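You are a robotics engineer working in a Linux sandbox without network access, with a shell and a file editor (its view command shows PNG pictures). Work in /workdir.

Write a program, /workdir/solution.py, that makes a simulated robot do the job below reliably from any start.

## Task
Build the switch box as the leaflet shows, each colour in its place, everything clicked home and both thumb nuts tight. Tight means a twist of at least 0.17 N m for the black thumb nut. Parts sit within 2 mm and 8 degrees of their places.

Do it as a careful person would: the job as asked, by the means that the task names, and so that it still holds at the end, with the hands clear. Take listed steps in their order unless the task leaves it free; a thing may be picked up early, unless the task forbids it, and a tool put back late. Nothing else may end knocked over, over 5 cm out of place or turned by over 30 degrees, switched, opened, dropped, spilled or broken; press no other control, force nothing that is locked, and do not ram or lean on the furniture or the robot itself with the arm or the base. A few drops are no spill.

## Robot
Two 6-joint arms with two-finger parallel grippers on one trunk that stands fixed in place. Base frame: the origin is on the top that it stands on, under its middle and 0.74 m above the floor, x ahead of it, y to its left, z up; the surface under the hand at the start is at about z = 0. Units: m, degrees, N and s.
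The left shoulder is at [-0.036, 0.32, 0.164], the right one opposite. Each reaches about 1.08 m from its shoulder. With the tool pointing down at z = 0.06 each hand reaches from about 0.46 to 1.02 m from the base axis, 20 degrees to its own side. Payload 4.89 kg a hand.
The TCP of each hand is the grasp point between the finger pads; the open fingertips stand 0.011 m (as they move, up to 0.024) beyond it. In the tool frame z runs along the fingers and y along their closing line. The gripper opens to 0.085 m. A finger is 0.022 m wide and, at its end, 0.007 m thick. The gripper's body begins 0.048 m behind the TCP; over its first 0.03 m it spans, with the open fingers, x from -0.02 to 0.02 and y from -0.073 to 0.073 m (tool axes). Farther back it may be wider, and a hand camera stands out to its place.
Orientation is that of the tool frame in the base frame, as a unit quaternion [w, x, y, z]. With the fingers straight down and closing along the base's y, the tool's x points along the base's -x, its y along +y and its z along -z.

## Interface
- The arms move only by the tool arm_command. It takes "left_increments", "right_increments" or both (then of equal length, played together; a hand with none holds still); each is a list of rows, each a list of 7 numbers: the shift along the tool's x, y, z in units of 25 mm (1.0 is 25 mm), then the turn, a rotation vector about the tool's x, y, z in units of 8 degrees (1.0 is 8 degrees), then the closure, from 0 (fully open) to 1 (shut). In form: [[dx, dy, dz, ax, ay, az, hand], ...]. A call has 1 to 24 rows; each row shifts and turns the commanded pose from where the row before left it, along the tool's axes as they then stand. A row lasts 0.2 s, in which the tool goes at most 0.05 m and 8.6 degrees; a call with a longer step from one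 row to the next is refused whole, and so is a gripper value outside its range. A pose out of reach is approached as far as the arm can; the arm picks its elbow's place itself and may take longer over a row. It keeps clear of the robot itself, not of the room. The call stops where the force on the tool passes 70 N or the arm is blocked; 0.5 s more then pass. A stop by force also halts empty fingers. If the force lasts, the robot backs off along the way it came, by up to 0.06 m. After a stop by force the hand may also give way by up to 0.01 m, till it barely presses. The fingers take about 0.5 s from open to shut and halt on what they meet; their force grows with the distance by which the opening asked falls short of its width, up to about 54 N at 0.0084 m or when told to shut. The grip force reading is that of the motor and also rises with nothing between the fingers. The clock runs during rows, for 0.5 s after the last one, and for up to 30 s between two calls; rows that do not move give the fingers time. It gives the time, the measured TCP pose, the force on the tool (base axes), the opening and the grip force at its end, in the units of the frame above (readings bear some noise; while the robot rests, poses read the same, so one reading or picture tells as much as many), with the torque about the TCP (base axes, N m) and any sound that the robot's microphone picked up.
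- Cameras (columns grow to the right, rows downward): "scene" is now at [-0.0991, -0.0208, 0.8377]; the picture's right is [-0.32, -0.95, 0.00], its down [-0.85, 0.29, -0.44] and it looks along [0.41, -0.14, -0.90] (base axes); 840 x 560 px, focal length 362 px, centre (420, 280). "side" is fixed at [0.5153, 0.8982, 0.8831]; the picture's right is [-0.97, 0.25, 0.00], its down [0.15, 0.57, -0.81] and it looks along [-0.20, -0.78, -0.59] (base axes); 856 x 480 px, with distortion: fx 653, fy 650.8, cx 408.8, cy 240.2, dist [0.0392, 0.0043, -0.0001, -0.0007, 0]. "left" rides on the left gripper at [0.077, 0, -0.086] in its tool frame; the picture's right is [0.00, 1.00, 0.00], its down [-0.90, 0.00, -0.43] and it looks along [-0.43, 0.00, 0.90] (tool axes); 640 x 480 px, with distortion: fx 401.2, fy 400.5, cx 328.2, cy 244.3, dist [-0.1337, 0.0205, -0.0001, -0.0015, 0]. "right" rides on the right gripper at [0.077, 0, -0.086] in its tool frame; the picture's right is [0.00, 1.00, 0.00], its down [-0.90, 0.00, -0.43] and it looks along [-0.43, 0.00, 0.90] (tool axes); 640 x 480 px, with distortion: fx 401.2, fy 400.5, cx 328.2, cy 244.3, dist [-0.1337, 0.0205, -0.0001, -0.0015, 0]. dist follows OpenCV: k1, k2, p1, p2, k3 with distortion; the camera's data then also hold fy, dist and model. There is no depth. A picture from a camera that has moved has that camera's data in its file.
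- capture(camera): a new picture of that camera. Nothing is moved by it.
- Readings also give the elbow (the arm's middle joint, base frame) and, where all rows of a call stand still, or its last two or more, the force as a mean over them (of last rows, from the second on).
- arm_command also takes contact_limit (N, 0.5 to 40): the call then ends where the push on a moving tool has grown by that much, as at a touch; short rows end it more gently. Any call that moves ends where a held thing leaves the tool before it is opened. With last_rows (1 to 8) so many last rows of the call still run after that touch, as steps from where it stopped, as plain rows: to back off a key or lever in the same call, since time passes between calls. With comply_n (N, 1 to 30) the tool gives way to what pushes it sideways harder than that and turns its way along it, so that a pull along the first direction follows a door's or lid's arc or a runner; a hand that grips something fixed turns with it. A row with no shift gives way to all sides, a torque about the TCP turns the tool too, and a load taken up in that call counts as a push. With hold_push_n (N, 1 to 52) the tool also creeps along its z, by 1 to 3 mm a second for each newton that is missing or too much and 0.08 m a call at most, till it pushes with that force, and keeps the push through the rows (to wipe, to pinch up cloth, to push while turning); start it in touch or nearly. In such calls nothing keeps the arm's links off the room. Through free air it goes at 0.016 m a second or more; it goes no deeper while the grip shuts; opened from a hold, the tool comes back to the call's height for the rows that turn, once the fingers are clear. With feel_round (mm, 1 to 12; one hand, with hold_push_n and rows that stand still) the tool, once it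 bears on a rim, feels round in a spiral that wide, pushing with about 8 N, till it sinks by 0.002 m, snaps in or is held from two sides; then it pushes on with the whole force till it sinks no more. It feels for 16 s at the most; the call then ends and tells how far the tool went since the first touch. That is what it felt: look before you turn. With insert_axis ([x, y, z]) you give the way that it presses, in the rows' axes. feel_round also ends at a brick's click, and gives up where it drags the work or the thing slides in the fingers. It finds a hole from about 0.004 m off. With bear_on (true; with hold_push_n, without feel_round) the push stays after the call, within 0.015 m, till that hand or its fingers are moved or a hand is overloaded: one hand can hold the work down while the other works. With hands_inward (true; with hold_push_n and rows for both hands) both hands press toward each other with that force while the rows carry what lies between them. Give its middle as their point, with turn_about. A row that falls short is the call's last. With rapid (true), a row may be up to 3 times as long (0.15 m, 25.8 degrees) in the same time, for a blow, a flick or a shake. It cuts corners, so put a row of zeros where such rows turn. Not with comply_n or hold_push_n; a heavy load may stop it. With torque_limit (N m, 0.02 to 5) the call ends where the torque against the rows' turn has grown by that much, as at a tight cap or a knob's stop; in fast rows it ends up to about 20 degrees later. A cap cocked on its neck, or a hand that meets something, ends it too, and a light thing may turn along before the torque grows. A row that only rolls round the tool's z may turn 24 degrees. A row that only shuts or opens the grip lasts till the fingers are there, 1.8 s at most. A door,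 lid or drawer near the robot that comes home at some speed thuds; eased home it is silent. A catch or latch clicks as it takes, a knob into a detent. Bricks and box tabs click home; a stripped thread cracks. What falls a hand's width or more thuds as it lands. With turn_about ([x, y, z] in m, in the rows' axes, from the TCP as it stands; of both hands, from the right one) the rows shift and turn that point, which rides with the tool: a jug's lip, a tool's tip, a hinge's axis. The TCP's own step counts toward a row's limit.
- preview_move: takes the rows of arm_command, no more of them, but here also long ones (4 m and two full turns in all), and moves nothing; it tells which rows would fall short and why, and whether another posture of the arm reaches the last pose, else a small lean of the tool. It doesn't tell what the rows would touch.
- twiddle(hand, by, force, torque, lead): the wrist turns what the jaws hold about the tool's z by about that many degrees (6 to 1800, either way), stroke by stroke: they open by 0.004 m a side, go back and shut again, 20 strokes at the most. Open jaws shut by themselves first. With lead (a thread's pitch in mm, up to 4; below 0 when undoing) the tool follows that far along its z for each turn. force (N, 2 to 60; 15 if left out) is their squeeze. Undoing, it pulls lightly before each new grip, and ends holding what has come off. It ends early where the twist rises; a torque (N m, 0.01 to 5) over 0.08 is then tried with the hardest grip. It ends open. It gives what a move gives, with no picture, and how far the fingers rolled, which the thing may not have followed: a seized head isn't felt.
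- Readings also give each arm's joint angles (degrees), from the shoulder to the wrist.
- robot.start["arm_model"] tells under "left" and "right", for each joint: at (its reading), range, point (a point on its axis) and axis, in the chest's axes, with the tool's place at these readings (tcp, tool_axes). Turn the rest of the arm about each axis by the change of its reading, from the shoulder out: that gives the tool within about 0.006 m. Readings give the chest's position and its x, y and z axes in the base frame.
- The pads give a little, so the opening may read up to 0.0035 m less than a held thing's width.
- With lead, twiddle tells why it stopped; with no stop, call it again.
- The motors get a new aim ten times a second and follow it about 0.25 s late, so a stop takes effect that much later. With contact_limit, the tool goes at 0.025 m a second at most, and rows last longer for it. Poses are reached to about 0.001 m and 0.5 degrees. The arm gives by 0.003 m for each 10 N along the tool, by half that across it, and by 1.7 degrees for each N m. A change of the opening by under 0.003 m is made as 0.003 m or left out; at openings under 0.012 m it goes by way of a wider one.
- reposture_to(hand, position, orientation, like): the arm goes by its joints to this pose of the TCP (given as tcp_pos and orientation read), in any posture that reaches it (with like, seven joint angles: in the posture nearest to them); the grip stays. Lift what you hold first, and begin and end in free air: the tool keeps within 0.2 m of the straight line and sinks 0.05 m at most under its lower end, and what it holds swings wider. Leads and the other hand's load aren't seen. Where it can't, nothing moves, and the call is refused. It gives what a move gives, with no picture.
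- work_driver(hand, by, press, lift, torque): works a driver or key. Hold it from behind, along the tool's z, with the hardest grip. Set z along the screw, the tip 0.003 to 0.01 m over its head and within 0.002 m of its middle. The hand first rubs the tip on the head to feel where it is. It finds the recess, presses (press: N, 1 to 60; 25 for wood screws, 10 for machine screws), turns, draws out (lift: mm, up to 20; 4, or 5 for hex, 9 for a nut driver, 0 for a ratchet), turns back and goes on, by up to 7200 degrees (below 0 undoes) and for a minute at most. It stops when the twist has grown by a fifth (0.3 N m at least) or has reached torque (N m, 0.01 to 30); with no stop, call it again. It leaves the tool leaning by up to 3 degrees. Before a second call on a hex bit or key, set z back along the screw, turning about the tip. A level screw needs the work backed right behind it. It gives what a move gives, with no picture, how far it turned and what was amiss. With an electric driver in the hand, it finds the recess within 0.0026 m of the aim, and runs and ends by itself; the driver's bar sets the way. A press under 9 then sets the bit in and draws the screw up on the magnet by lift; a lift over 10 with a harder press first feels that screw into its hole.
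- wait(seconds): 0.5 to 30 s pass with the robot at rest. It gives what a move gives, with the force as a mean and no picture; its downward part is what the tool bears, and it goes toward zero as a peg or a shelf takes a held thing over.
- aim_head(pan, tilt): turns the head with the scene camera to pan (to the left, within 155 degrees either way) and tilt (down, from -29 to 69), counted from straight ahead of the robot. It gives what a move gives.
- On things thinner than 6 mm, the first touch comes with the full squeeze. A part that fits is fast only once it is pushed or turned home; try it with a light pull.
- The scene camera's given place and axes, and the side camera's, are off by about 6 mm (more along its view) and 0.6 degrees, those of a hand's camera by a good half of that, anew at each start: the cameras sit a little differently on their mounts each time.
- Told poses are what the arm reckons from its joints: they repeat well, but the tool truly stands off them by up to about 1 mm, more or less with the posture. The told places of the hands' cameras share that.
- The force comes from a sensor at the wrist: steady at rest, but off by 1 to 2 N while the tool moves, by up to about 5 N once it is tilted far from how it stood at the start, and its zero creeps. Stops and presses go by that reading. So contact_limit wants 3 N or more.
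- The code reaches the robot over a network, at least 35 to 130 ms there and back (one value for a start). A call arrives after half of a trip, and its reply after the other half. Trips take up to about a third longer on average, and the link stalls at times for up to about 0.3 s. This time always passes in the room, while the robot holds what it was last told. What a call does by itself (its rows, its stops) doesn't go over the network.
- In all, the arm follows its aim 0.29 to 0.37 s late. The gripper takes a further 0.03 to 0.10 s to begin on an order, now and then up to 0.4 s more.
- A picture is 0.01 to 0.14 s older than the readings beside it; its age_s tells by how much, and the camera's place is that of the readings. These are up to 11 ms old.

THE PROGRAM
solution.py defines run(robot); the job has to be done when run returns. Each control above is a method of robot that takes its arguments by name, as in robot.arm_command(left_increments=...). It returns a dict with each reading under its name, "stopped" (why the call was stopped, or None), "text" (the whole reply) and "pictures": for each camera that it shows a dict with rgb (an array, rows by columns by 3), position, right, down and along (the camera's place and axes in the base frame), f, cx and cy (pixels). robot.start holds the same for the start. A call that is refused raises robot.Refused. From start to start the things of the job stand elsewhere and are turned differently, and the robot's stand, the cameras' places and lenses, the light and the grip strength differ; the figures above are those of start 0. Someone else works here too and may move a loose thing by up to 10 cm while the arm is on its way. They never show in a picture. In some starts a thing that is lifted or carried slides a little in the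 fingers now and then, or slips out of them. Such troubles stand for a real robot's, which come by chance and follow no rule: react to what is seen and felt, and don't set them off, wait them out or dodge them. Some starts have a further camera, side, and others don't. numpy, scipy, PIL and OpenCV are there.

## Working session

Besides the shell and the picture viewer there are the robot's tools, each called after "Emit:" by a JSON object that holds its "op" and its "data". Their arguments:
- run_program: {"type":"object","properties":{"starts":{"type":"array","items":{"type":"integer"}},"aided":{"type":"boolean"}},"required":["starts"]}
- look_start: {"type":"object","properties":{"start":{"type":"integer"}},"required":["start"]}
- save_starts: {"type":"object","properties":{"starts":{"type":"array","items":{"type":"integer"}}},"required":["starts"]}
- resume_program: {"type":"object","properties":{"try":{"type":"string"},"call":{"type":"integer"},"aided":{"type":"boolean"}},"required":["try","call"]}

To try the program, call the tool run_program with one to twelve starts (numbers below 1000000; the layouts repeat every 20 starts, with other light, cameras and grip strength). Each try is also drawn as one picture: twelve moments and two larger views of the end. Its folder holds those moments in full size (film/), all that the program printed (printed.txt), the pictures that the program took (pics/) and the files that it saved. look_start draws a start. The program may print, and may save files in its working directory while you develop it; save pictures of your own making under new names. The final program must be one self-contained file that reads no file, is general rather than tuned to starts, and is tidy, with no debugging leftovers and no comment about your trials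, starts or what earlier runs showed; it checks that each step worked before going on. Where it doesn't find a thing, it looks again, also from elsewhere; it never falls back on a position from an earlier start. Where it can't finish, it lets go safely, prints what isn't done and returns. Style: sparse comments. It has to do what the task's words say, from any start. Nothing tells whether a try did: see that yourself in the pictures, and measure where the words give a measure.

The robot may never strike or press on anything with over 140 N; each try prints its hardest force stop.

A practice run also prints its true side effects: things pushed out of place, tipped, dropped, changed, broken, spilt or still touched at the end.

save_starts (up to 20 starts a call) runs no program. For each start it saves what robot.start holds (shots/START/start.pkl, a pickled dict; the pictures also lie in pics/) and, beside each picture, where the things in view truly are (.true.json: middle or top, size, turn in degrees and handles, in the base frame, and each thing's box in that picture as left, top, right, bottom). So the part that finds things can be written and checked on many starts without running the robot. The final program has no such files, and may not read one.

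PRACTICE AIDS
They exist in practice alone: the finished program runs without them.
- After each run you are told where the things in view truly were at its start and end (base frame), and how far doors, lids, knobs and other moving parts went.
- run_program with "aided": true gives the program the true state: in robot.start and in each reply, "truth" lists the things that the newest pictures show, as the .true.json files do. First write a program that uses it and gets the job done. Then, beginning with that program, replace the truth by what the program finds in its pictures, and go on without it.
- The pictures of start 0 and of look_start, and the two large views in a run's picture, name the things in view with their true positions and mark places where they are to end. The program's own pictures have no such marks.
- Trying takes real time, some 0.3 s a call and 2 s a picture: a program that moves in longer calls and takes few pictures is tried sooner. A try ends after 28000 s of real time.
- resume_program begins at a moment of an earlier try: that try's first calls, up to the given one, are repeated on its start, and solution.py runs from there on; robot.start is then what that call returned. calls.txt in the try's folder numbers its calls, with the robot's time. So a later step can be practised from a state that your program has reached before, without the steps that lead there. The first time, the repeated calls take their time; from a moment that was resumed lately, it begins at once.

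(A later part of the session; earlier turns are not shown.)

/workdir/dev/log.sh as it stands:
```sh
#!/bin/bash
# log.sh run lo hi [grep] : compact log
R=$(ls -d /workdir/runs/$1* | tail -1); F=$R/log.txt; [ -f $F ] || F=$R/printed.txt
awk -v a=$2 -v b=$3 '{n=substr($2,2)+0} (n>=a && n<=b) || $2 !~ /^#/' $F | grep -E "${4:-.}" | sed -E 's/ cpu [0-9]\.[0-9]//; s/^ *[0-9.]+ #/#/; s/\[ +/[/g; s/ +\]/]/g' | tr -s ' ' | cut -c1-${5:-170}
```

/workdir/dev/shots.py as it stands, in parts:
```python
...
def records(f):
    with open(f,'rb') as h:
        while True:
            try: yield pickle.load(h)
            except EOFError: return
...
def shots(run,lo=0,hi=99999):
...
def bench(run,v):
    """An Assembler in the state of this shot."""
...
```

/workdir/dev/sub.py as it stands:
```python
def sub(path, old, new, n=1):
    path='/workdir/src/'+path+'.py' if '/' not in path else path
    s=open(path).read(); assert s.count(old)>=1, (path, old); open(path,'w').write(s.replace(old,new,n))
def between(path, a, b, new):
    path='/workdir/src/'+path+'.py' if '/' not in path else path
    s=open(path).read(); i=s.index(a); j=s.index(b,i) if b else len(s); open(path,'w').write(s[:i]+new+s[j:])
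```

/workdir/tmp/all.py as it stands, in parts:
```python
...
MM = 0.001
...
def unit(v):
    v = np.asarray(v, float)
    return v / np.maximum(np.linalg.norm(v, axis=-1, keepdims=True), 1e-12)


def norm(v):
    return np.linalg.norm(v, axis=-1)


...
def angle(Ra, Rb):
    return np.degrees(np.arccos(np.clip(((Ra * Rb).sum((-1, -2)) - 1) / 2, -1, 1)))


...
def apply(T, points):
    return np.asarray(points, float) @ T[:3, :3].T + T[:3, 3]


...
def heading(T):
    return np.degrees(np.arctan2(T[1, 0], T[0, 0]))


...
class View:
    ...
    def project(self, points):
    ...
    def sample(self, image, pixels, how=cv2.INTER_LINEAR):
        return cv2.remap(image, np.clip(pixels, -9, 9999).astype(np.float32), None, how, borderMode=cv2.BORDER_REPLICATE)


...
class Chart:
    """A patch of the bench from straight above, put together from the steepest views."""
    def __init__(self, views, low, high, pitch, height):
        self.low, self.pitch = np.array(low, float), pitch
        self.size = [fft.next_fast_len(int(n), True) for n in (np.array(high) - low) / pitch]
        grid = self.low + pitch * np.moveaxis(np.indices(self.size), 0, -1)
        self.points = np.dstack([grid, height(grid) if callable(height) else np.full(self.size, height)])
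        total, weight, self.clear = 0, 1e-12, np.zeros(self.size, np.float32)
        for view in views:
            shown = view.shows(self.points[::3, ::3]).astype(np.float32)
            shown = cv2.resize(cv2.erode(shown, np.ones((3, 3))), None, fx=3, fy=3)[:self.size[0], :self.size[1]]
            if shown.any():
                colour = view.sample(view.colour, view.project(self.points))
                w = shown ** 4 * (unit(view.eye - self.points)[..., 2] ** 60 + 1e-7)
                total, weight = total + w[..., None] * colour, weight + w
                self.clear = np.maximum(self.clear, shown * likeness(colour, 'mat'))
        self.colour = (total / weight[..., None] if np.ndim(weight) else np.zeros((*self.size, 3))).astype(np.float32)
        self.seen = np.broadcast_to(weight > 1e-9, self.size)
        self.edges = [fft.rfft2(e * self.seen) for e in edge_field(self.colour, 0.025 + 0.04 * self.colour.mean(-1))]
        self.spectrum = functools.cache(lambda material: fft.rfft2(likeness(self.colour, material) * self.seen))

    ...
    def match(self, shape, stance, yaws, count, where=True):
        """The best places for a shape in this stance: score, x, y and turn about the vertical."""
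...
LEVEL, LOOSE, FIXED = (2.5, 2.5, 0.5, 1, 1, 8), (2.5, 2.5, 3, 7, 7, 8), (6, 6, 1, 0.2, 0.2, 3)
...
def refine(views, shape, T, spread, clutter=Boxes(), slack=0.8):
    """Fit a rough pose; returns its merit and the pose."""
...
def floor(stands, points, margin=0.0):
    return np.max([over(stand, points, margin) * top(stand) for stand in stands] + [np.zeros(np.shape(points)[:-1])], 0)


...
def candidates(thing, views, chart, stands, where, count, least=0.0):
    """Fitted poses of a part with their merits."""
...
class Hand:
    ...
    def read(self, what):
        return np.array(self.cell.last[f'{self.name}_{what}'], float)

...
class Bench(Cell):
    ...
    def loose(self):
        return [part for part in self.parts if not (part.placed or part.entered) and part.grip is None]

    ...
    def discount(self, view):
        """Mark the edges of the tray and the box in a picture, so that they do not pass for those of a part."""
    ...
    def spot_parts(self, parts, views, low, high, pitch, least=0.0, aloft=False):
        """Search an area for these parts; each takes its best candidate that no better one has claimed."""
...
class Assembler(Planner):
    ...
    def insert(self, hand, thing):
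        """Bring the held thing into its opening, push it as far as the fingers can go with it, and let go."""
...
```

View /workdir/tmp/m.png

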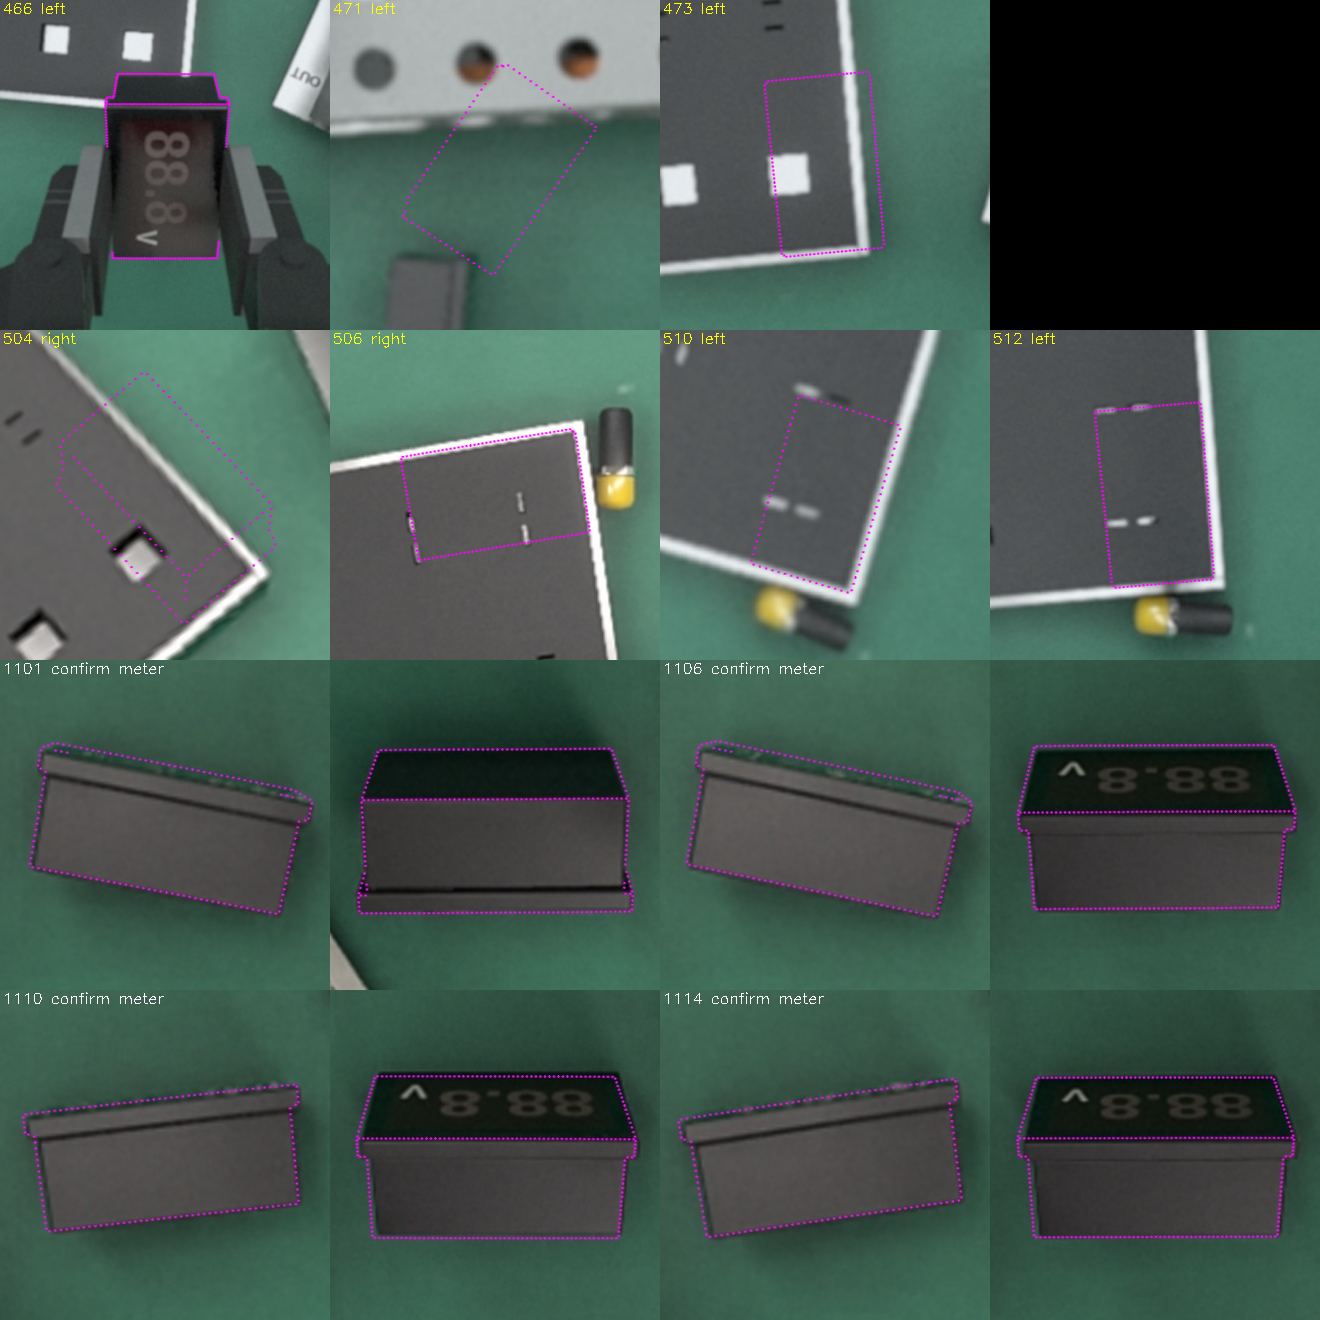

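```bash
cd /workdir; export OMP_NUM_THREADS=1 OPENBLAS_NUM_THREADS=1; dev/log.sh 036_start85 1125 1215 '' 150 | grep -v "^#[0-9]* left" | head -36; dev/log.sh 036_start85 1140 1215 'left [0-9-]' 150 | head -8;  python3 dev/ov.py 036_start85 1125 1230 'gauge'; sed -n 165,200p src/d_view.py; sed -n 1,58p src/e_find.py
```

```text
#1125 gauge right 1 merit 0.82 change [-0.46 0. 0.34 -0.22 -0.77 -0.11] w 45.2
#1125 suits right meter -> False
#1129 gauge right 2 merit 0.55 change [-0.35 0.08 0.36 0.21 1.59 0.] w 45.2
#1134 hand_over right meter -> True
#1135 gauge left 1 merit 0.41 change [0.04 -0.14 1.02 0.94 1.22 -0.24] w 29.3
#1138 register 0.58 [-1.09 -0.97 -0.05 -0.01 -0.02 0.02]
#1138 gauge left 1 merit 0.59 change [0.06 -0.02 0.18 0.14 -1.12 -0.14] w 28.7
#1142 register 0.66 [-0.1 0.42 0.03 0.07 0.12 0.07]
#1142 register 0.73 [0.02 0.42 0.15 -0.12 0.13 -0.02]
#1142 gauge left 2 merit 0.58 change [0.16 -0.14 -0.32 0.03 -0.21 0.39] w 28.7
#1208 enter left meter -> False
#1212 register 0.65 [0.24 -0.01 0.09 0.02 0.01 -0.06]
#1212 register 0.73 [0.31 0.29 0.03 -0.09 0. -0.06]
#1212 gauge left 2 merit 0.56 change [-0.05 0.01 -0.05 -0.25 -0.04 0.17] w 28.7
#1142 gauge left 2 merit 0.58 change [0.16 -0.14 -0.32 0.03 -0.21 0.39] w 28.7
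#1146 left 17.68 side [0.12 0.06] F [-0.2 -1.7 0.5]
#1150 left 17.38 side [-0.01 0.44] F [-0.2 -1.3 0.3]
#1154 left 17.38 side [0.02 0.34] F [-0.1 -1.2 0.4]
#1158 left 17.58 side [0.05 0.56] F [-0.6 -1.3 0.4]
#1162 left 17.48 side [-0.04 0.53] F [-0.4 -1.6 0.5]
#1166 left 17.58 side [0.49 -0.66] F [-0.2 -1.4 0.7]
#1170 left 17.58 side [-0.1 0.4] F [-0.4 -1.2 1.1]
6 3
    return T, share


# ---------------------------------------------------------------- finding things

# Each material is a path through (red against green, yellow against blue, log brightness) from plain to glaring.
TINTS = {
    'mat': [(-0.52, -0.06, -0.55), (-0.46, -0.05, 0.1)],
    'dark': [(-0.35, -0.06, -1.3), (0, 0, -1.4), (0, 0, -0.15)],
    'black': [(-0.1, 0, -2.2), (0, 0, -1.1)],
    'hole': [(-0.45, -0.05, -0.5), (-0.35, -0.05, -1.4), (0, 0, -1.6), (0, 0, -0.6)],
    'steel': [(-0.1, 0, 0.0), (0, 0, 0.9)],
    'grey': [(-0.15, -0.02, -0.4), (0, 0, 0.1), (0, 0, 0.6)],
    'stud': [(-0.3, -0.03, -0.5), (0, 0, 0), (0, 0, 0.8)],
    'wine': [(0.4, 0.18, -0.9), (0.2, 0.1, -0.3), (0.06, 0.03, 0.5)],
    'brass': [(0.1, 0.4, -0.6), (0.27, 0.53, 0), (0.2, 0.72, 0.2), (0.08, 0.25, 0.7)],
    'brown': [(0.3, 0.5, -0.7), (0.45, 0.6, -0.1), (0.15, 0.2, 0.45)],
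    'red': [(0.8, 0.45, -0.8), (1.3, 0.7, -0.2), (0.35, 0.2, 0.35)],
    'yellow': [(0.05, 0.85, -0.5), (0.2, 1.08, 0.25), (0.08, 0.35, 0.65)],
    'blue': [(-0.45, -0.75, -0.8), (-0.35, -0.97, -0.1), (-0.08, -0.28, 0.45)],
    'green': [(-0.8, 0.15, -0.8), (-0.92, 0.24, -0.3), (-0.3, 0.1, 0.3)],
}


def likeness(colours, material):
    """From 0 to 1, how well colours pass for a material."""
    r, g, b = np.moveaxis(colours, -1, 0)
    level = (r + g + b) / 3 + 0.1
    scale = np.array([0.1, 0.06 if material in ('mat', 'green') else 0.09, 0.25], np.float32)
    tint = np.stack([(r - g) / level, ((r + g) / 2 - b) / level, np.log(np.maximum(level, 0.05))], -1) / scale
    path = np.array(TINTS[material], np.float32) / scale
    gaps = []
    for a, c in zip(path, path[1:]):
        off = tint - a
        off -= np.clip(off @ (c - a) / dot(c - a, c - a), 0, 1)[..., None] * (c - a)
        gaps.append(np.einsum('...i,...i', off, off))
    return np.exp(-0.5 * np.min(gaps, 0))


def resemblance(sights, T):
    """How well the colours under a shape's faces suit their materials, from 0 to 1."""
    scores = {}
    for view, shape, parent, screens in sights:
        eye = apply(inv(parent @ T), view.eye)
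        across = axes(X + 0.37 * Y, shape.middle - eye)[:, :2]
        points = shape.middle + (np.mgrid[-1:1:36j, -1:1:36j].reshape(2, -1).T * shape.radius) @ across.T
        faces = shape.cast(eye, points - eye)
        points, faces = points[faces >= 0], faces[faces >= 0]
        rays = points - eye
        depth = (shape.offsets[faces] - shape.normals[faces] @ eye) / dot(shape.normals[faces], rays)
        points = apply(parent @ T, eye + depth[:, None] * rays)
        shown = view.shows(points, screens)
        for material in set(shape.materials[faces[shown]]):
            pixels = view.project(points[shown & (shape.materials[faces] == material)])
            scores.setdefault(material, []).extend(likeness(view.sample(view.colour, pixels[None])[0], material))
    weights = [len(values) ** 0.5 for values in scores.values()]
    return float(np.exp(np.average([np.log(np.mean(v) + 0.02) for v in scores.values()], weights=weights))) if scores else 0.0
```

View /workdir/tmp/m.png

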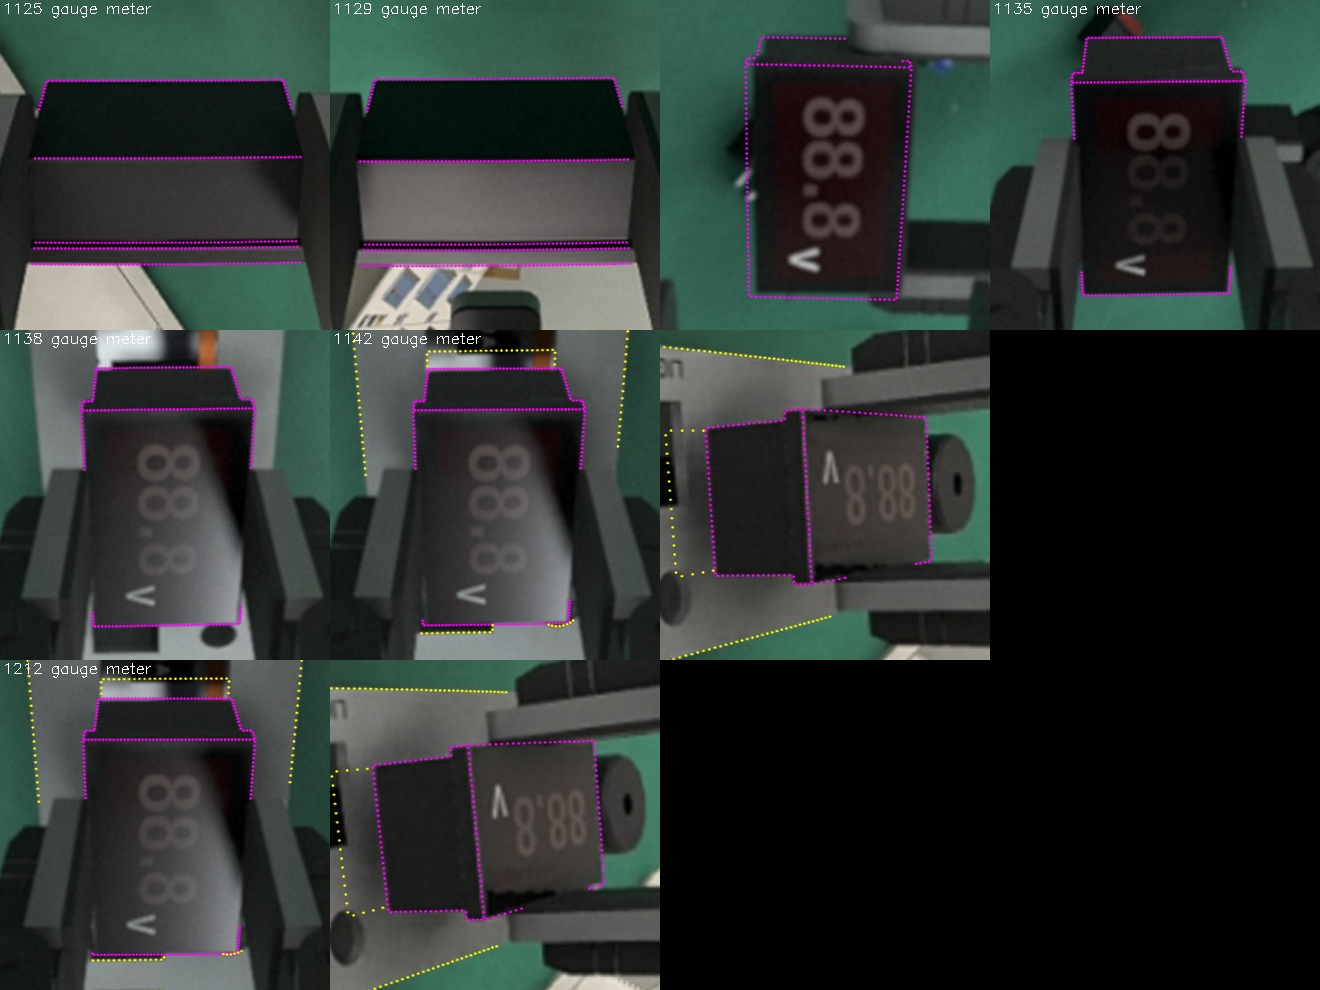

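```bash
cd /workdir; export OMP_NUM_THREADS=1 OPENBLAS_NUM_THREADS=1; cat dev/shots.py; cat > tmp/a.py <<'E'
exec(open('/workdir/dev/shots.py').read())
last=None
for r in records('036_start85'):
    T=r['things'][1][0]
    if T is None: continue
    if last is None or norm(T[:3,3]-last[:3,3])>0.003 or angle(T[:3,:3],last[:3,:3])>2: print(r['call'],(T[:3,3]*1e3).round(1),round(heading(T),1))
    last=T
E
python3 tmp/a.py
```

```text
import pickle,glob,cv2,numpy as np,sys
code=''.join(open(f).read() for f in sorted(glob.glob('/workdir/src/[a-z]_*.py'))); open('/workdir/tmp/all.py','w').write(code)
exec(compile(code,'/workdir/tmp/all.py','exec'))
np.set_printoptions(suppress=True,precision=2,linewidth=200)
def records(f):
    with open(f,'rb') as h:
        while True:
            try: yield pickle.load(h)
            except EOFError: return
def rundir(run): return sorted(glob.glob('/workdir/runs/%s*'%run))[-1]
def shots(run,lo=0,hi=99999):
    out=[]
    for r in records(rundir(run)+'/shots.pkl'):
        if lo<=r['call']<=hi:
            v=View.__new__(View); v.__dict__.update(r['view']); v.screens=Boxes(**r['view']['screens']); v.rgb=cv2.imdecode(r['png'],1); v.call=r['call']; v.hand=r['hand']
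            v.things=[Thing('chassis',CHASSIS),Thing('cover',COVER,seat=(0,0,PLATE)),Thing('tray',TRAY)]+make_parts()
            for t,(T,g,p) in zip(v.things,r['things']):
                t.T,t.grip,t.placed=T,g,p
                for h in r['hands']:
                    if h[4]==t.name: t.T=h[0]@g
            v.hands=r['hands']; v.by={t.name:t for t in v.things}; out.append(v)
    return out
def crop(v,p,mm=30,size=330,draw=(),gain=1.0):
    c=v.project(p); r=mm*.401/norm(v.eye-p); sc=size/2/r
    up=v.project(p+.001*Z)-c; a=np.arctan2(up[0],-up[1]) if abs(unit(v.eye-p)[2])<.9 else 0
    R=np.array([[np.cos(a),np.sin(a)],[-np.sin(a),np.cos(a)]])*sc; M=np.c_[R,size/2-R@c]
    im=cv2.warpAffine(v.rgb,M,(size,size),flags=cv2.INTER_CUBIC); im=np.clip(255*(im*(gain*120/v.mat[1])/255)**.8,0,255).astype(np.uint8)
    for shape,T in draw:
        q,_,w=outline(v,shape,T,v.screens)
        for x in (v.project(apply(T,q))@R.T+M[:,2])*16: cv2.circle(im,(int(x[0]),int(x[1])),9,(255,0,255),-1,cv2.LINE_AA,4)
    cv2.putText(im,'%d %s'%(v.call,v.hand),(2,13),0,.5,(255,255,0),1); return im
def save(ims,cols=4):
    ims=list(ims)
    while len(ims)%cols: ims.append(ims[0]*0)
    cv2.imwrite('/workdir/tmp/m.png',np.vstack([np.hstack(ims[i:i+cols]) for i in range(0,len(ims),cols)])[...,::-1])
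class Stub:
    class Refused(Exception): pass
def bench(run,v):
    """An Assembler in the state of this shot."""
    start=pickle.load(open('/workdir/shots/0/start.pkl','rb')); r=Stub(); r.start=start; b=Assembler(r)
    st=pickle.load(open(sorted(glob.glob(rundir(run)+'/state*.pkl'))[0],'rb'))
    b.furniture=Boxes(**st['furniture']); b.mat=Chart.__new__(Chart); b.mat.__dict__.update(st['mat']); b.last=dict(start)
    for t,s in zip(b.things,v.things): t.T,t.grip,t.placed=s.T,s.grip,s.placed
    for h,(T,w,q,mount,load) in zip(b.hands,v.hands):
        b.last.update({h.name+'_tcp_pos':T[:3,3],h.name+'_orientation':np.roll(Rotation.from_matrix(T[:3,:3]).as_quat(),1),h.name+'_grip_width':w,h.name+'_joint angles':np.insert(q,2,0)})
        h.aim,h.mount,h.load=T,mount,next((t for t in b.things if t.name==load),None)
    b.by={t.name:t for t in b.things}; return bTraceback (most recent call last):
  File "/workdir/tmp/a.py", line 3, in <module>
    for r in records('036_start85'):
             ~~~~~~~^^^^^^^^^^^^^^^
  File "<string>", line 6, in records
FileNotFoundError: [Errno 2] No such file or directory: '036_start85'
```

```bash
cd /workdir; export OMP_NUM_THREADS=1 OPENBLAS_NUM_THREADS=1; sed -i "s#records('036_start85')#records(rundir('036_start85')+'/shots.pkl')#" tmp/a.py; python3 tmp/a.py; grep -n "^COVER\|^CHASSIS\|^TRAY" -A5 src/c_shapes.py | head -40; dev/log.sh 036_start85 440 1140 'register' 100 | awk '{printf "%s %s | ",$1,$3}'
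```

```text
36 [253.8 417.5   0.3] -63.7
339 [398.6 130.    4.1] -109.1
506 [387.5 109.1   4.9] -109.5
780 [411.3 177.4   4. ] -109.5
940 [388.1 109.    4.5] -109.5
62:CHASSIS = Shape([('steel', slab(250.2, 59.4, 0, PLATE)), ('dark', slab(28, 22, PLATE, SOCKET, -52)),
63-                 ('brown', block(-38, 68.2, 14, 19, PLATE, PLATE + 1.5))]
64-                + [('dark', slab(12, 26, PLATE, SOCKET, x)) for x in FUSE_X.values()]
65-                + [('stud', lathe([(4.8, PLATE), (4.8, STUD)], x, sides=10)) for x in (-97, 97)])
66:COVER = Shape([('grey', slab(220, 56, 0, DECK))],
67-              [('hole', slab(45.5, 26.4, DECK, DECK + 0.02, -52))]
68-              + [('hole', slab(12.8, 18.8, DECK, DECK + 0.02, x, -9)) for x in PANEL_X.values()]
69-              + [('hole', lathe([(10, DECK), (10, DECK + 0.02)], x, 17)) for x in PANEL_X.values()]
70-              + [('hole', lathe([(6, DECK), (6, DECK + 0.02)], x, sides=10)) for x in (-97, 97)])
71:TRAY = Shape([('steel', slab(208.7, 137, 0, FOAM - 1)), ('dark', slab(203.3, 131.6, 1, FOAM))])
72-LEAFLET = Shape([('grey', np.r_[block(0, 2, -210, 210, 0, 0), block(148, 150, -210, 210, 257, 257)])])
73-RELAY = Shape([('dark', slab(22.4, 15, 0, 24.7)), ('brass', slab(6.1, 0.8, -7.3, 0, 6.05))]
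74-              + [('brass', slab(0.8, 5, -7.3, 0, -7.05, y)) for y in (-4.2, 4.2)])
75-NUT = Shape([('dark', lathe([(24.7, 5.8), (24.7, 14.9), (22.6, 16)], sides=24)), ('brass', lathe([(13, 0), (13, 5.8)]))],
76-            [('black', lathe([(5.6, -0.02), (5.6, 16.02)], sides=10))])
#471 0.83 | #510 0.66 | #548 0.56 | #588 0.68 | #626 0.53 | #665 0.54 | #703 0.67 | #743 0.57 | #784 0.54 | #822 0.53 | #862 0.60 | #902 0.58 | #943 0.53 | #981 0.68 | #1020 0.55 | #1055 0.00 | #1095 0.43 | #1138 0.58 | 
```

```bash
cd /workdir; export OMP_NUM_THREADS=1 OPENBLAS_NUM_THREADS=1; cat > tmp/a.py <<'E'
exec(open('/workdir/dev/shots.py').read())
import time
run='036_start85'
for lo,hi in ((474,504),(513,543),(551,580)):
    vs=shots(run,lo,hi); b=bench(run,vs[0]); m=b.by['meter']; print(len(vs))
    for v in vs: b.discount(v)
    stands=b.stands(); chart=Chart(vs,(0,-.72),(.68,.46),.002,lambda p: floor(stands,p,.004)+.01)
    cells = np.moveaxis((chart.points[..., :2] - b.mat.low) / b.mat.pitch, -1, 0)
    where = ndimage.map_coordinates(cv2.blur(b.mat.clear, (13, 13)), cells, order=0) > 0.3
    where |= floor(b.stands(), chart.points, 0.01) > 0
    i,j=((np.array([.457,.045])-chart.low)/.002).astype(int); print('where',where[i,j])
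    for stance,yaws,w in m.stances:
        print([(round(float(s),3),int(x*1e3),int(y*1e3)) for s,x,y,yaw in chart.match(m.shape,stance,yaws,5,where)])
        print('   any',[(round(float(s),3),int(x*1e3),int(y*1e3)) for s,x,y,yaw in chart.match(m.shape,stance,yaws,60) if abs(x-.457)<.015 and abs(y-.045)<.015])
    im=np.clip(chart.colour*120,0,255).astype(np.uint8); im[~where]//=2
    if lo==474: cv2.imwrite('tmp/m.png',cv2.resize(im[::-1,::-1,::-1],None,fx=2,fy=2))
E
python3 tmp/a.py
```

```text
14
where True
[(0.144, 416, 182), (0.113, 522, 168), (0.105, 368, -67), (0.103, 702, -4), (0.103, 396, 188)]
   any []
[(0.454, 272, -59), (0.449, 368, -211), (0.445, 280, -221), (0.442, 282, -49), (0.434, 270, -211)]
   any [(0.306, 458, 44)]
[(0.354, 272, -43), (0.338, 366, 38), (0.325, 416, 172), (0.289, 268, -227), (0.288, 370, -43)]
   any []
[(0.409, 280, -43), (0.349, 278, -227), (0.336, 264, -213), (0.319, 360, -227), (0.308, 410, 182)]
   any [(0.246, 458, 40)]
[(0.409, 280, -43), (0.349, 278, -227), (0.336, 264, -213), (0.319, 360, -227), (0.308, 410, 182)]
   any [(0.246, 458, 40)]
14
where True
[(0.177, 418, 184), (0.134, 448, 224), (0.13, 420, 242), (0.119, 428, 226), (0.108, 368, -67)]
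   any []
[(0.475, 272, -59), (0.447, 282, -49), (0.44, 272, -211), (0.433, 282, -221), (0.422, 368, -211)]
   any [(0.328, 460, 42)]
[(0.371, 272, -43), (0.31, 366, 38), (0.289, 430, 236), (0.28, 370, -43), (0.252, 266, -223)]
   any [(0.13, 450, 42)]
[(0.411, 280, -43), (0.331, 266, -57), (0.307, 266, -213), (0.3, 280, -227), (0.293, 334, -43)]
   any [(0.271, 458, 38)]
[(0.411, 280, -43), (0.331, 266, -57), (0.307, 266, -213), (0.3, 280, -227), (0.293, 334, -43)]
   any [(0.271, 458, 38)]
14
where True
[(0.144, 414, 180), (0.136, 422, 242), (0.111, 522, 166), (0.105, 368, -67), (0.103, 392, 186)]
   any []
[(0.454, 368, -211), (0.449, 282, -49), (0.445, 272, -59), (0.439, 358, -221), (0.438, 280, -221)]
   any [(0.301, 458, 44)]
[(0.37, 272, -43), (0.368, 412, 178), (0.314, 366, 40), (0.301, 270, -227), (0.29, 370, -43)]
   any []
[(0.419, 280, -43), (0.347, 278, -227), (0.343, 360, -227), (0.338, 266, -57), (0.322, 374, -213)]
   any [(0.246, 458, 40)]
[(0.419, 280, -43), (0.347, 278, -227), (0.343, 360, -227), (0.338, 266, -57), (0.322, 374, -213)]
   any [(0.246, 458, 40)]
```

View /workdir/tmp/m.png

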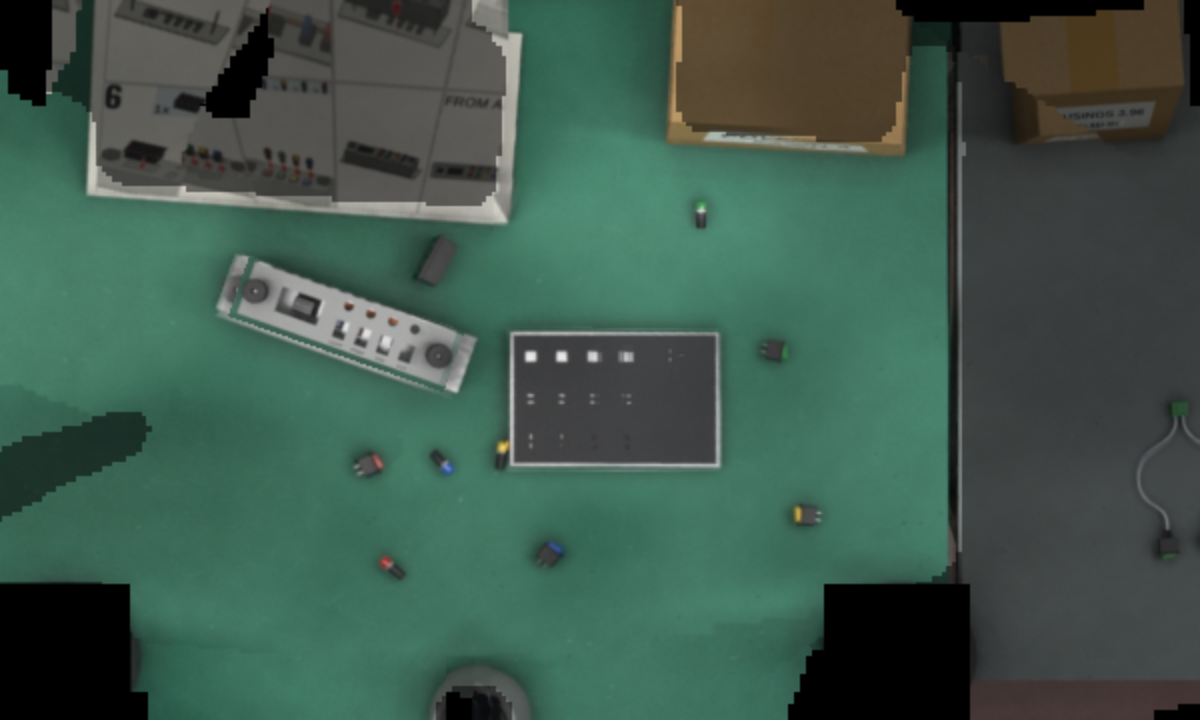

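```bash
cd /workdir; export OMP_NUM_THREADS=1 OPENBLAS_NUM_THREADS=1; grep -n "PANEL_X\b.*=\|FUSE_X.*=" src/c_shapes.py | head -3; python3 - <<'E'
import sys; sys.path.insert(0,'dev')
from sub import *
sub('e_find',"""                colour = view.sample(view.colour, view.project(self.points))
                w = shown ** 4 * (unit(view.eye - self.points)[..., 2] ** 60 + 1e-7)
                total, weight = total + w[..., None] * colour, weight + w
""","""                pixels = view.project(self.points)
                colour = view.sample(view.colour, pixels)
                w = shown ** 4 * (unit(view.eye - self.points)[..., 2] ** 60 + 1e-7)
                total, weight = total + w[..., None] * colour, weight + w
                trust += w * (1 if view.trust is None else cv2.erode(view.sample(view.trust, pixels), np.ones((3, 3))))
""")
sub('e_find',"total, weight, self.clear = 0, 1e-12, np.zeros(self.size, np.float32)","total, weight, trust, self.clear = 0, 1e-12, np.zeros(self.size), np.zeros(self.size, np.float32)")
sub('e_find',"self.edges = [fft.rfft2(e * self.seen) for e in","self.edges = [fft.rfft2(np.float32(e * self.seen * trust / weight)) for e in")
E
cat > tmp/a.py <<'E'
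exec(open('/workdir/dev/shots.py').read())
import time
run='036_start85'
for lo,hi in ((474,504),(513,543),(551,580)):
    vs=shots(run,lo,hi); b=bench(run,vs[0]); t=time.time()
    r=b.spot_parts(b.loose(),vs,(0,-.72),(.68,.46),.002,0.0,True)
    print('%.0f s'%(time.time()-t),*['%s %.2f %s'%(p.name[:1]+p.kind,m,(apply(T,p.shape.middle)*1e3).round().astype(int)) for p,(m,T) in r.items()])
for c in (1106,1110):
    v=shots(run,c,c)[0]; m=v.by['meter']; g=np.array([(x,y,3.5) for x in (-15,0,15) for y in (-9,9)])*MM
    col=v.sample(v.colour,v.project(apply(m.T,g))[None])[0]; r,g_,b_=col.T; l=col.mean(1)+.1; print(np.c_[(r-g_)/l,((r+g_)/2-b_)/l,np.log(l)].round(2).tolist())
E
python3 tmp/a.py
```

```text
59:FUSE_X = {'blue': -10, 'red': 14, 'yellow': 38, 'brown': 62}
60:PANEL_X = {'red': -4, 'green': 20, 'yellow': 44, 'blue': 68}
16 s grocker 0.46 [ 369 -296    7] rrocker 0.45 [254 111   7] glamp 0.39 [ 504 -223    6] rlamp 0.35 [151  87   6] blamp 0.30 [257  37   6] ylamp 0.27 [263 -22   6] mmeter 0.26 [457  44  14] yrocker 0.13 [ 360 -145   25] brocker 0.12 [411 175  74]
11 s grocker 0.45 [ 370 -296    7] glamp 0.42 [ 505 -222    6] rrocker 0.39 [254 111   7] yrocker 0.39 [ 204 -330    7] rlamp 0.38 [151  87   6] blamp 0.32 [257  37   6] ylamp 0.26 [263 -22   5] mmeter 0.25 [458  44  14] brocker 0.12 [ 360 -145   26]
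12 s grocker 0.46 [ 369 -296    7] rrocker 0.44 [254 112   7] brocker 0.39 [164 -70   7] glamp 0.38 [ 505 -223    6] yrocker 0.38 [ 204 -329    7] rlamp 0.35 [151  87   6] blamp 0.30 [257  37   6] ylamp 0.27 [263 -23   6] mmeter 0.26 [457  44  14]
[[-0.46000000834465027, 0.019999999552965164, -1.559999942779541], [-0.20999999344348907, 0.07999999821186066, -1.2899999618530273], [-0.44999998807907104, 0.03999999910593033, -1.4800000190734863], [-0.18000000715255737, 0.10999999940395355, -1.340000033378601], [-0.4300000071525574, 0.03999999910593033, -1.5], [-0.20999999344348907, 0.11999999731779099, -1.3300000429153442]]
[[-0.20000000298023224, 0.10000000149011612, -1.309999942779541], [-0.25, 0.07999999821186066, -1.340000033378601], [-0.2199999988079071, 0.10999999940395355, -1.340000033378601], [-0.20000000298023224, 0.09000000357627869, -1.2999999523162842], [-0.07000000029802322, 0.019999999552965164, -0.23000000417232513], [-0.23000000417232513, 0.10000000149011612, -1.2799999713897705]]
```

```bash
cd /workdir; export OMP_NUM_THREADS=1 OPENBLAS_NUM_THREADS=1; cat > tmp/a.py <<'E'
exec(open('/workdir/dev/shots.py').read())
import time
run='036_start85'
for lo,hi in ((474,504),):
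    vs=shots(run,lo,hi); b=bench(run,vs[0])
    for v in vs: b.discount(v)
    stands=b.stands(); chart=Chart(vs,(0,-.72),(.68,.46),.002,lambda p: floor(stands,p,.004)+.01)
    cells = np.moveaxis((chart.points[..., :2] - b.mat.low) / b.mat.pitch, -1, 0)
    where = ndimage.map_coordinates(cv2.blur(b.mat.clear, (13, 13)), cells, order=0) > 0.3
    where |= floor(b.stands(), chart.points, 0.01) > 0
    for name in ('yellow rocker','blue rocker'):
      m=b.by[name]; print(name,m.centre*1e3,m.T[2,:3])
      for stance,yaws,w in m.stances:
        print([(round(float(s*w),2),int(x*1e3),int(y*1e3),int(yaw)) for s,x,y,yaw in chart.match(m.shape,stance,yaws,3,where)])
      print([(round(float(a),2),*(apply(T,m.shape.middle)*1e3).round().astype(int).tolist()) for a,T in candidates(m,vs,chart,stands,where,5)])
      print(refine(vs,m.shape,m.T,LEVEL)[0])
E
python3 tmp/a.py
```

```text
yellow rocker [ 203.62 -329.55    6.98] [ 1.  -0.   0.1]
[(0.19, 204, -329, 270), (0.09, 430, 220, 345), (0.09, 366, 44, 60)]
[(0.18, 204, -327, 90), (0.09, 366, 44, 255), (0.08, 426, 220, 15)]
[(0.07, 204, -319, 270), (0.07, 272, -27, 15), (0.07, 362, -147, 0)]
[(0.24, 362, -147, 180), (0.24, 414, 174, 150), (0.22, 362, -115, 0)]
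[(0.17, 206, -329, 180), (0.07, 254, 112, 15), (0.07, 414, 178, 330)]
[(0.17, 206, -329, 0), (0.07, 254, 112, 195), (0.07, 414, 178, 150)]
[(0.13, 360, -145, 25), (0.12, 411, 175, 74), (0.06, 416, 173, 20), (0.13, 410, 175, 29), (0.09, 412, 176, 17), (0.06, 412, 176, 15), (0.08, 409, 174, 22), (0.12, 411, 177, 24), (0.11, 360, -119, 25), (0.1, 361, -48, 25), (0.16, 428, 219, 73), (0.06, 430, 221, 18), (0.06, 430, 219, 26), (0.05, 429, 219, 17), (0.06, 431, 220, 22), (0.05, 430, 220, 17), (0.06, 427, 216, 20), (0.12, 359, -145, 25), (0.12, 412, 175, 74), (0.11, 410, 176, 16), (0.13, 411, 175, 30), (0.09, 412, 176, 17), (0.07, 411, 176, 16), (0.07, 415, 177, 14), (0.11, 410, 173, 22), (0.12, 360, -145, 25), (0.12, 411, 176, 74), (0.1, 413, 176, 16), (0.11, 413, 175, 27), (0.07, 412, 176, 19), (0.05, 413, 173, 23), (0.06, 414, 178, 16), (0.09, 414, 177, 19)]
0.38706949017704356
blue rocker [163.61 -70.1    6.91] [1.  0.  0.1]
[(0.17, 164, -69, 135), (0.09, 430, 220, 345), (0.09, 366, 44, 60)]
[(0.15, 164, -69, 315), (0.09, 366, 44, 255), (0.08, 426, 220, 15)]
[(0.07, 362, -147, 0), (0.06, 362, -115, 0), (0.06, 362, -51, 180)]
[(0.24, 362, -147, 180), (0.24, 414, 174, 150), (0.22, 362, -115, 0)]
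[(0.08, 164, -67, 45), (0.07, 254, 112, 15), (0.07, 414, 178, 330)]
[(0.08, 164, -67, 225), (0.07, 254, 112, 195), (0.07, 414, 178, 150)]
[(0.13, 360, -145, 25), (0.12, 411, 175, 74), (0.06, 416, 173, 20), (0.13, 410, 175, 29), (0.09, 412, 176, 17), (0.06, 412, 176, 15), (0.08, 409, 174, 22), (0.12, 411, 177, 24), (0.11, 360, -119, 25), (0.1, 361, -48, 25), (0.16, 428, 219, 73), (0.06, 430, 221, 18), (0.06, 430, 219, 26), (0.05, 429, 219, 17), (0.06, 431, 220, 22), (0.05, 430, 220, 17), (0.06, 427, 216, 20), (0.12, 359, -145, 25), (0.12, 412, 175, 74), (0.11, 410, 176, 16), (0.13, 411, 175, 30), (0.09, 412, 176, 17), (0.07, 411, 176, 16), (0.07, 415, 177, 14), (0.11, 410, 173, 22), (0.12, 360, -145, 25), (0.12, 411, 176, 74), (0.1, 413, 176, 16), (0.11, 413, 175, 27), (0.07, 412, 176, 19), (0.06, 413, 173, 23), (0.07, 414, 178, 16), (0.09, 414, 177, 19)]
0.3691166547705311
```

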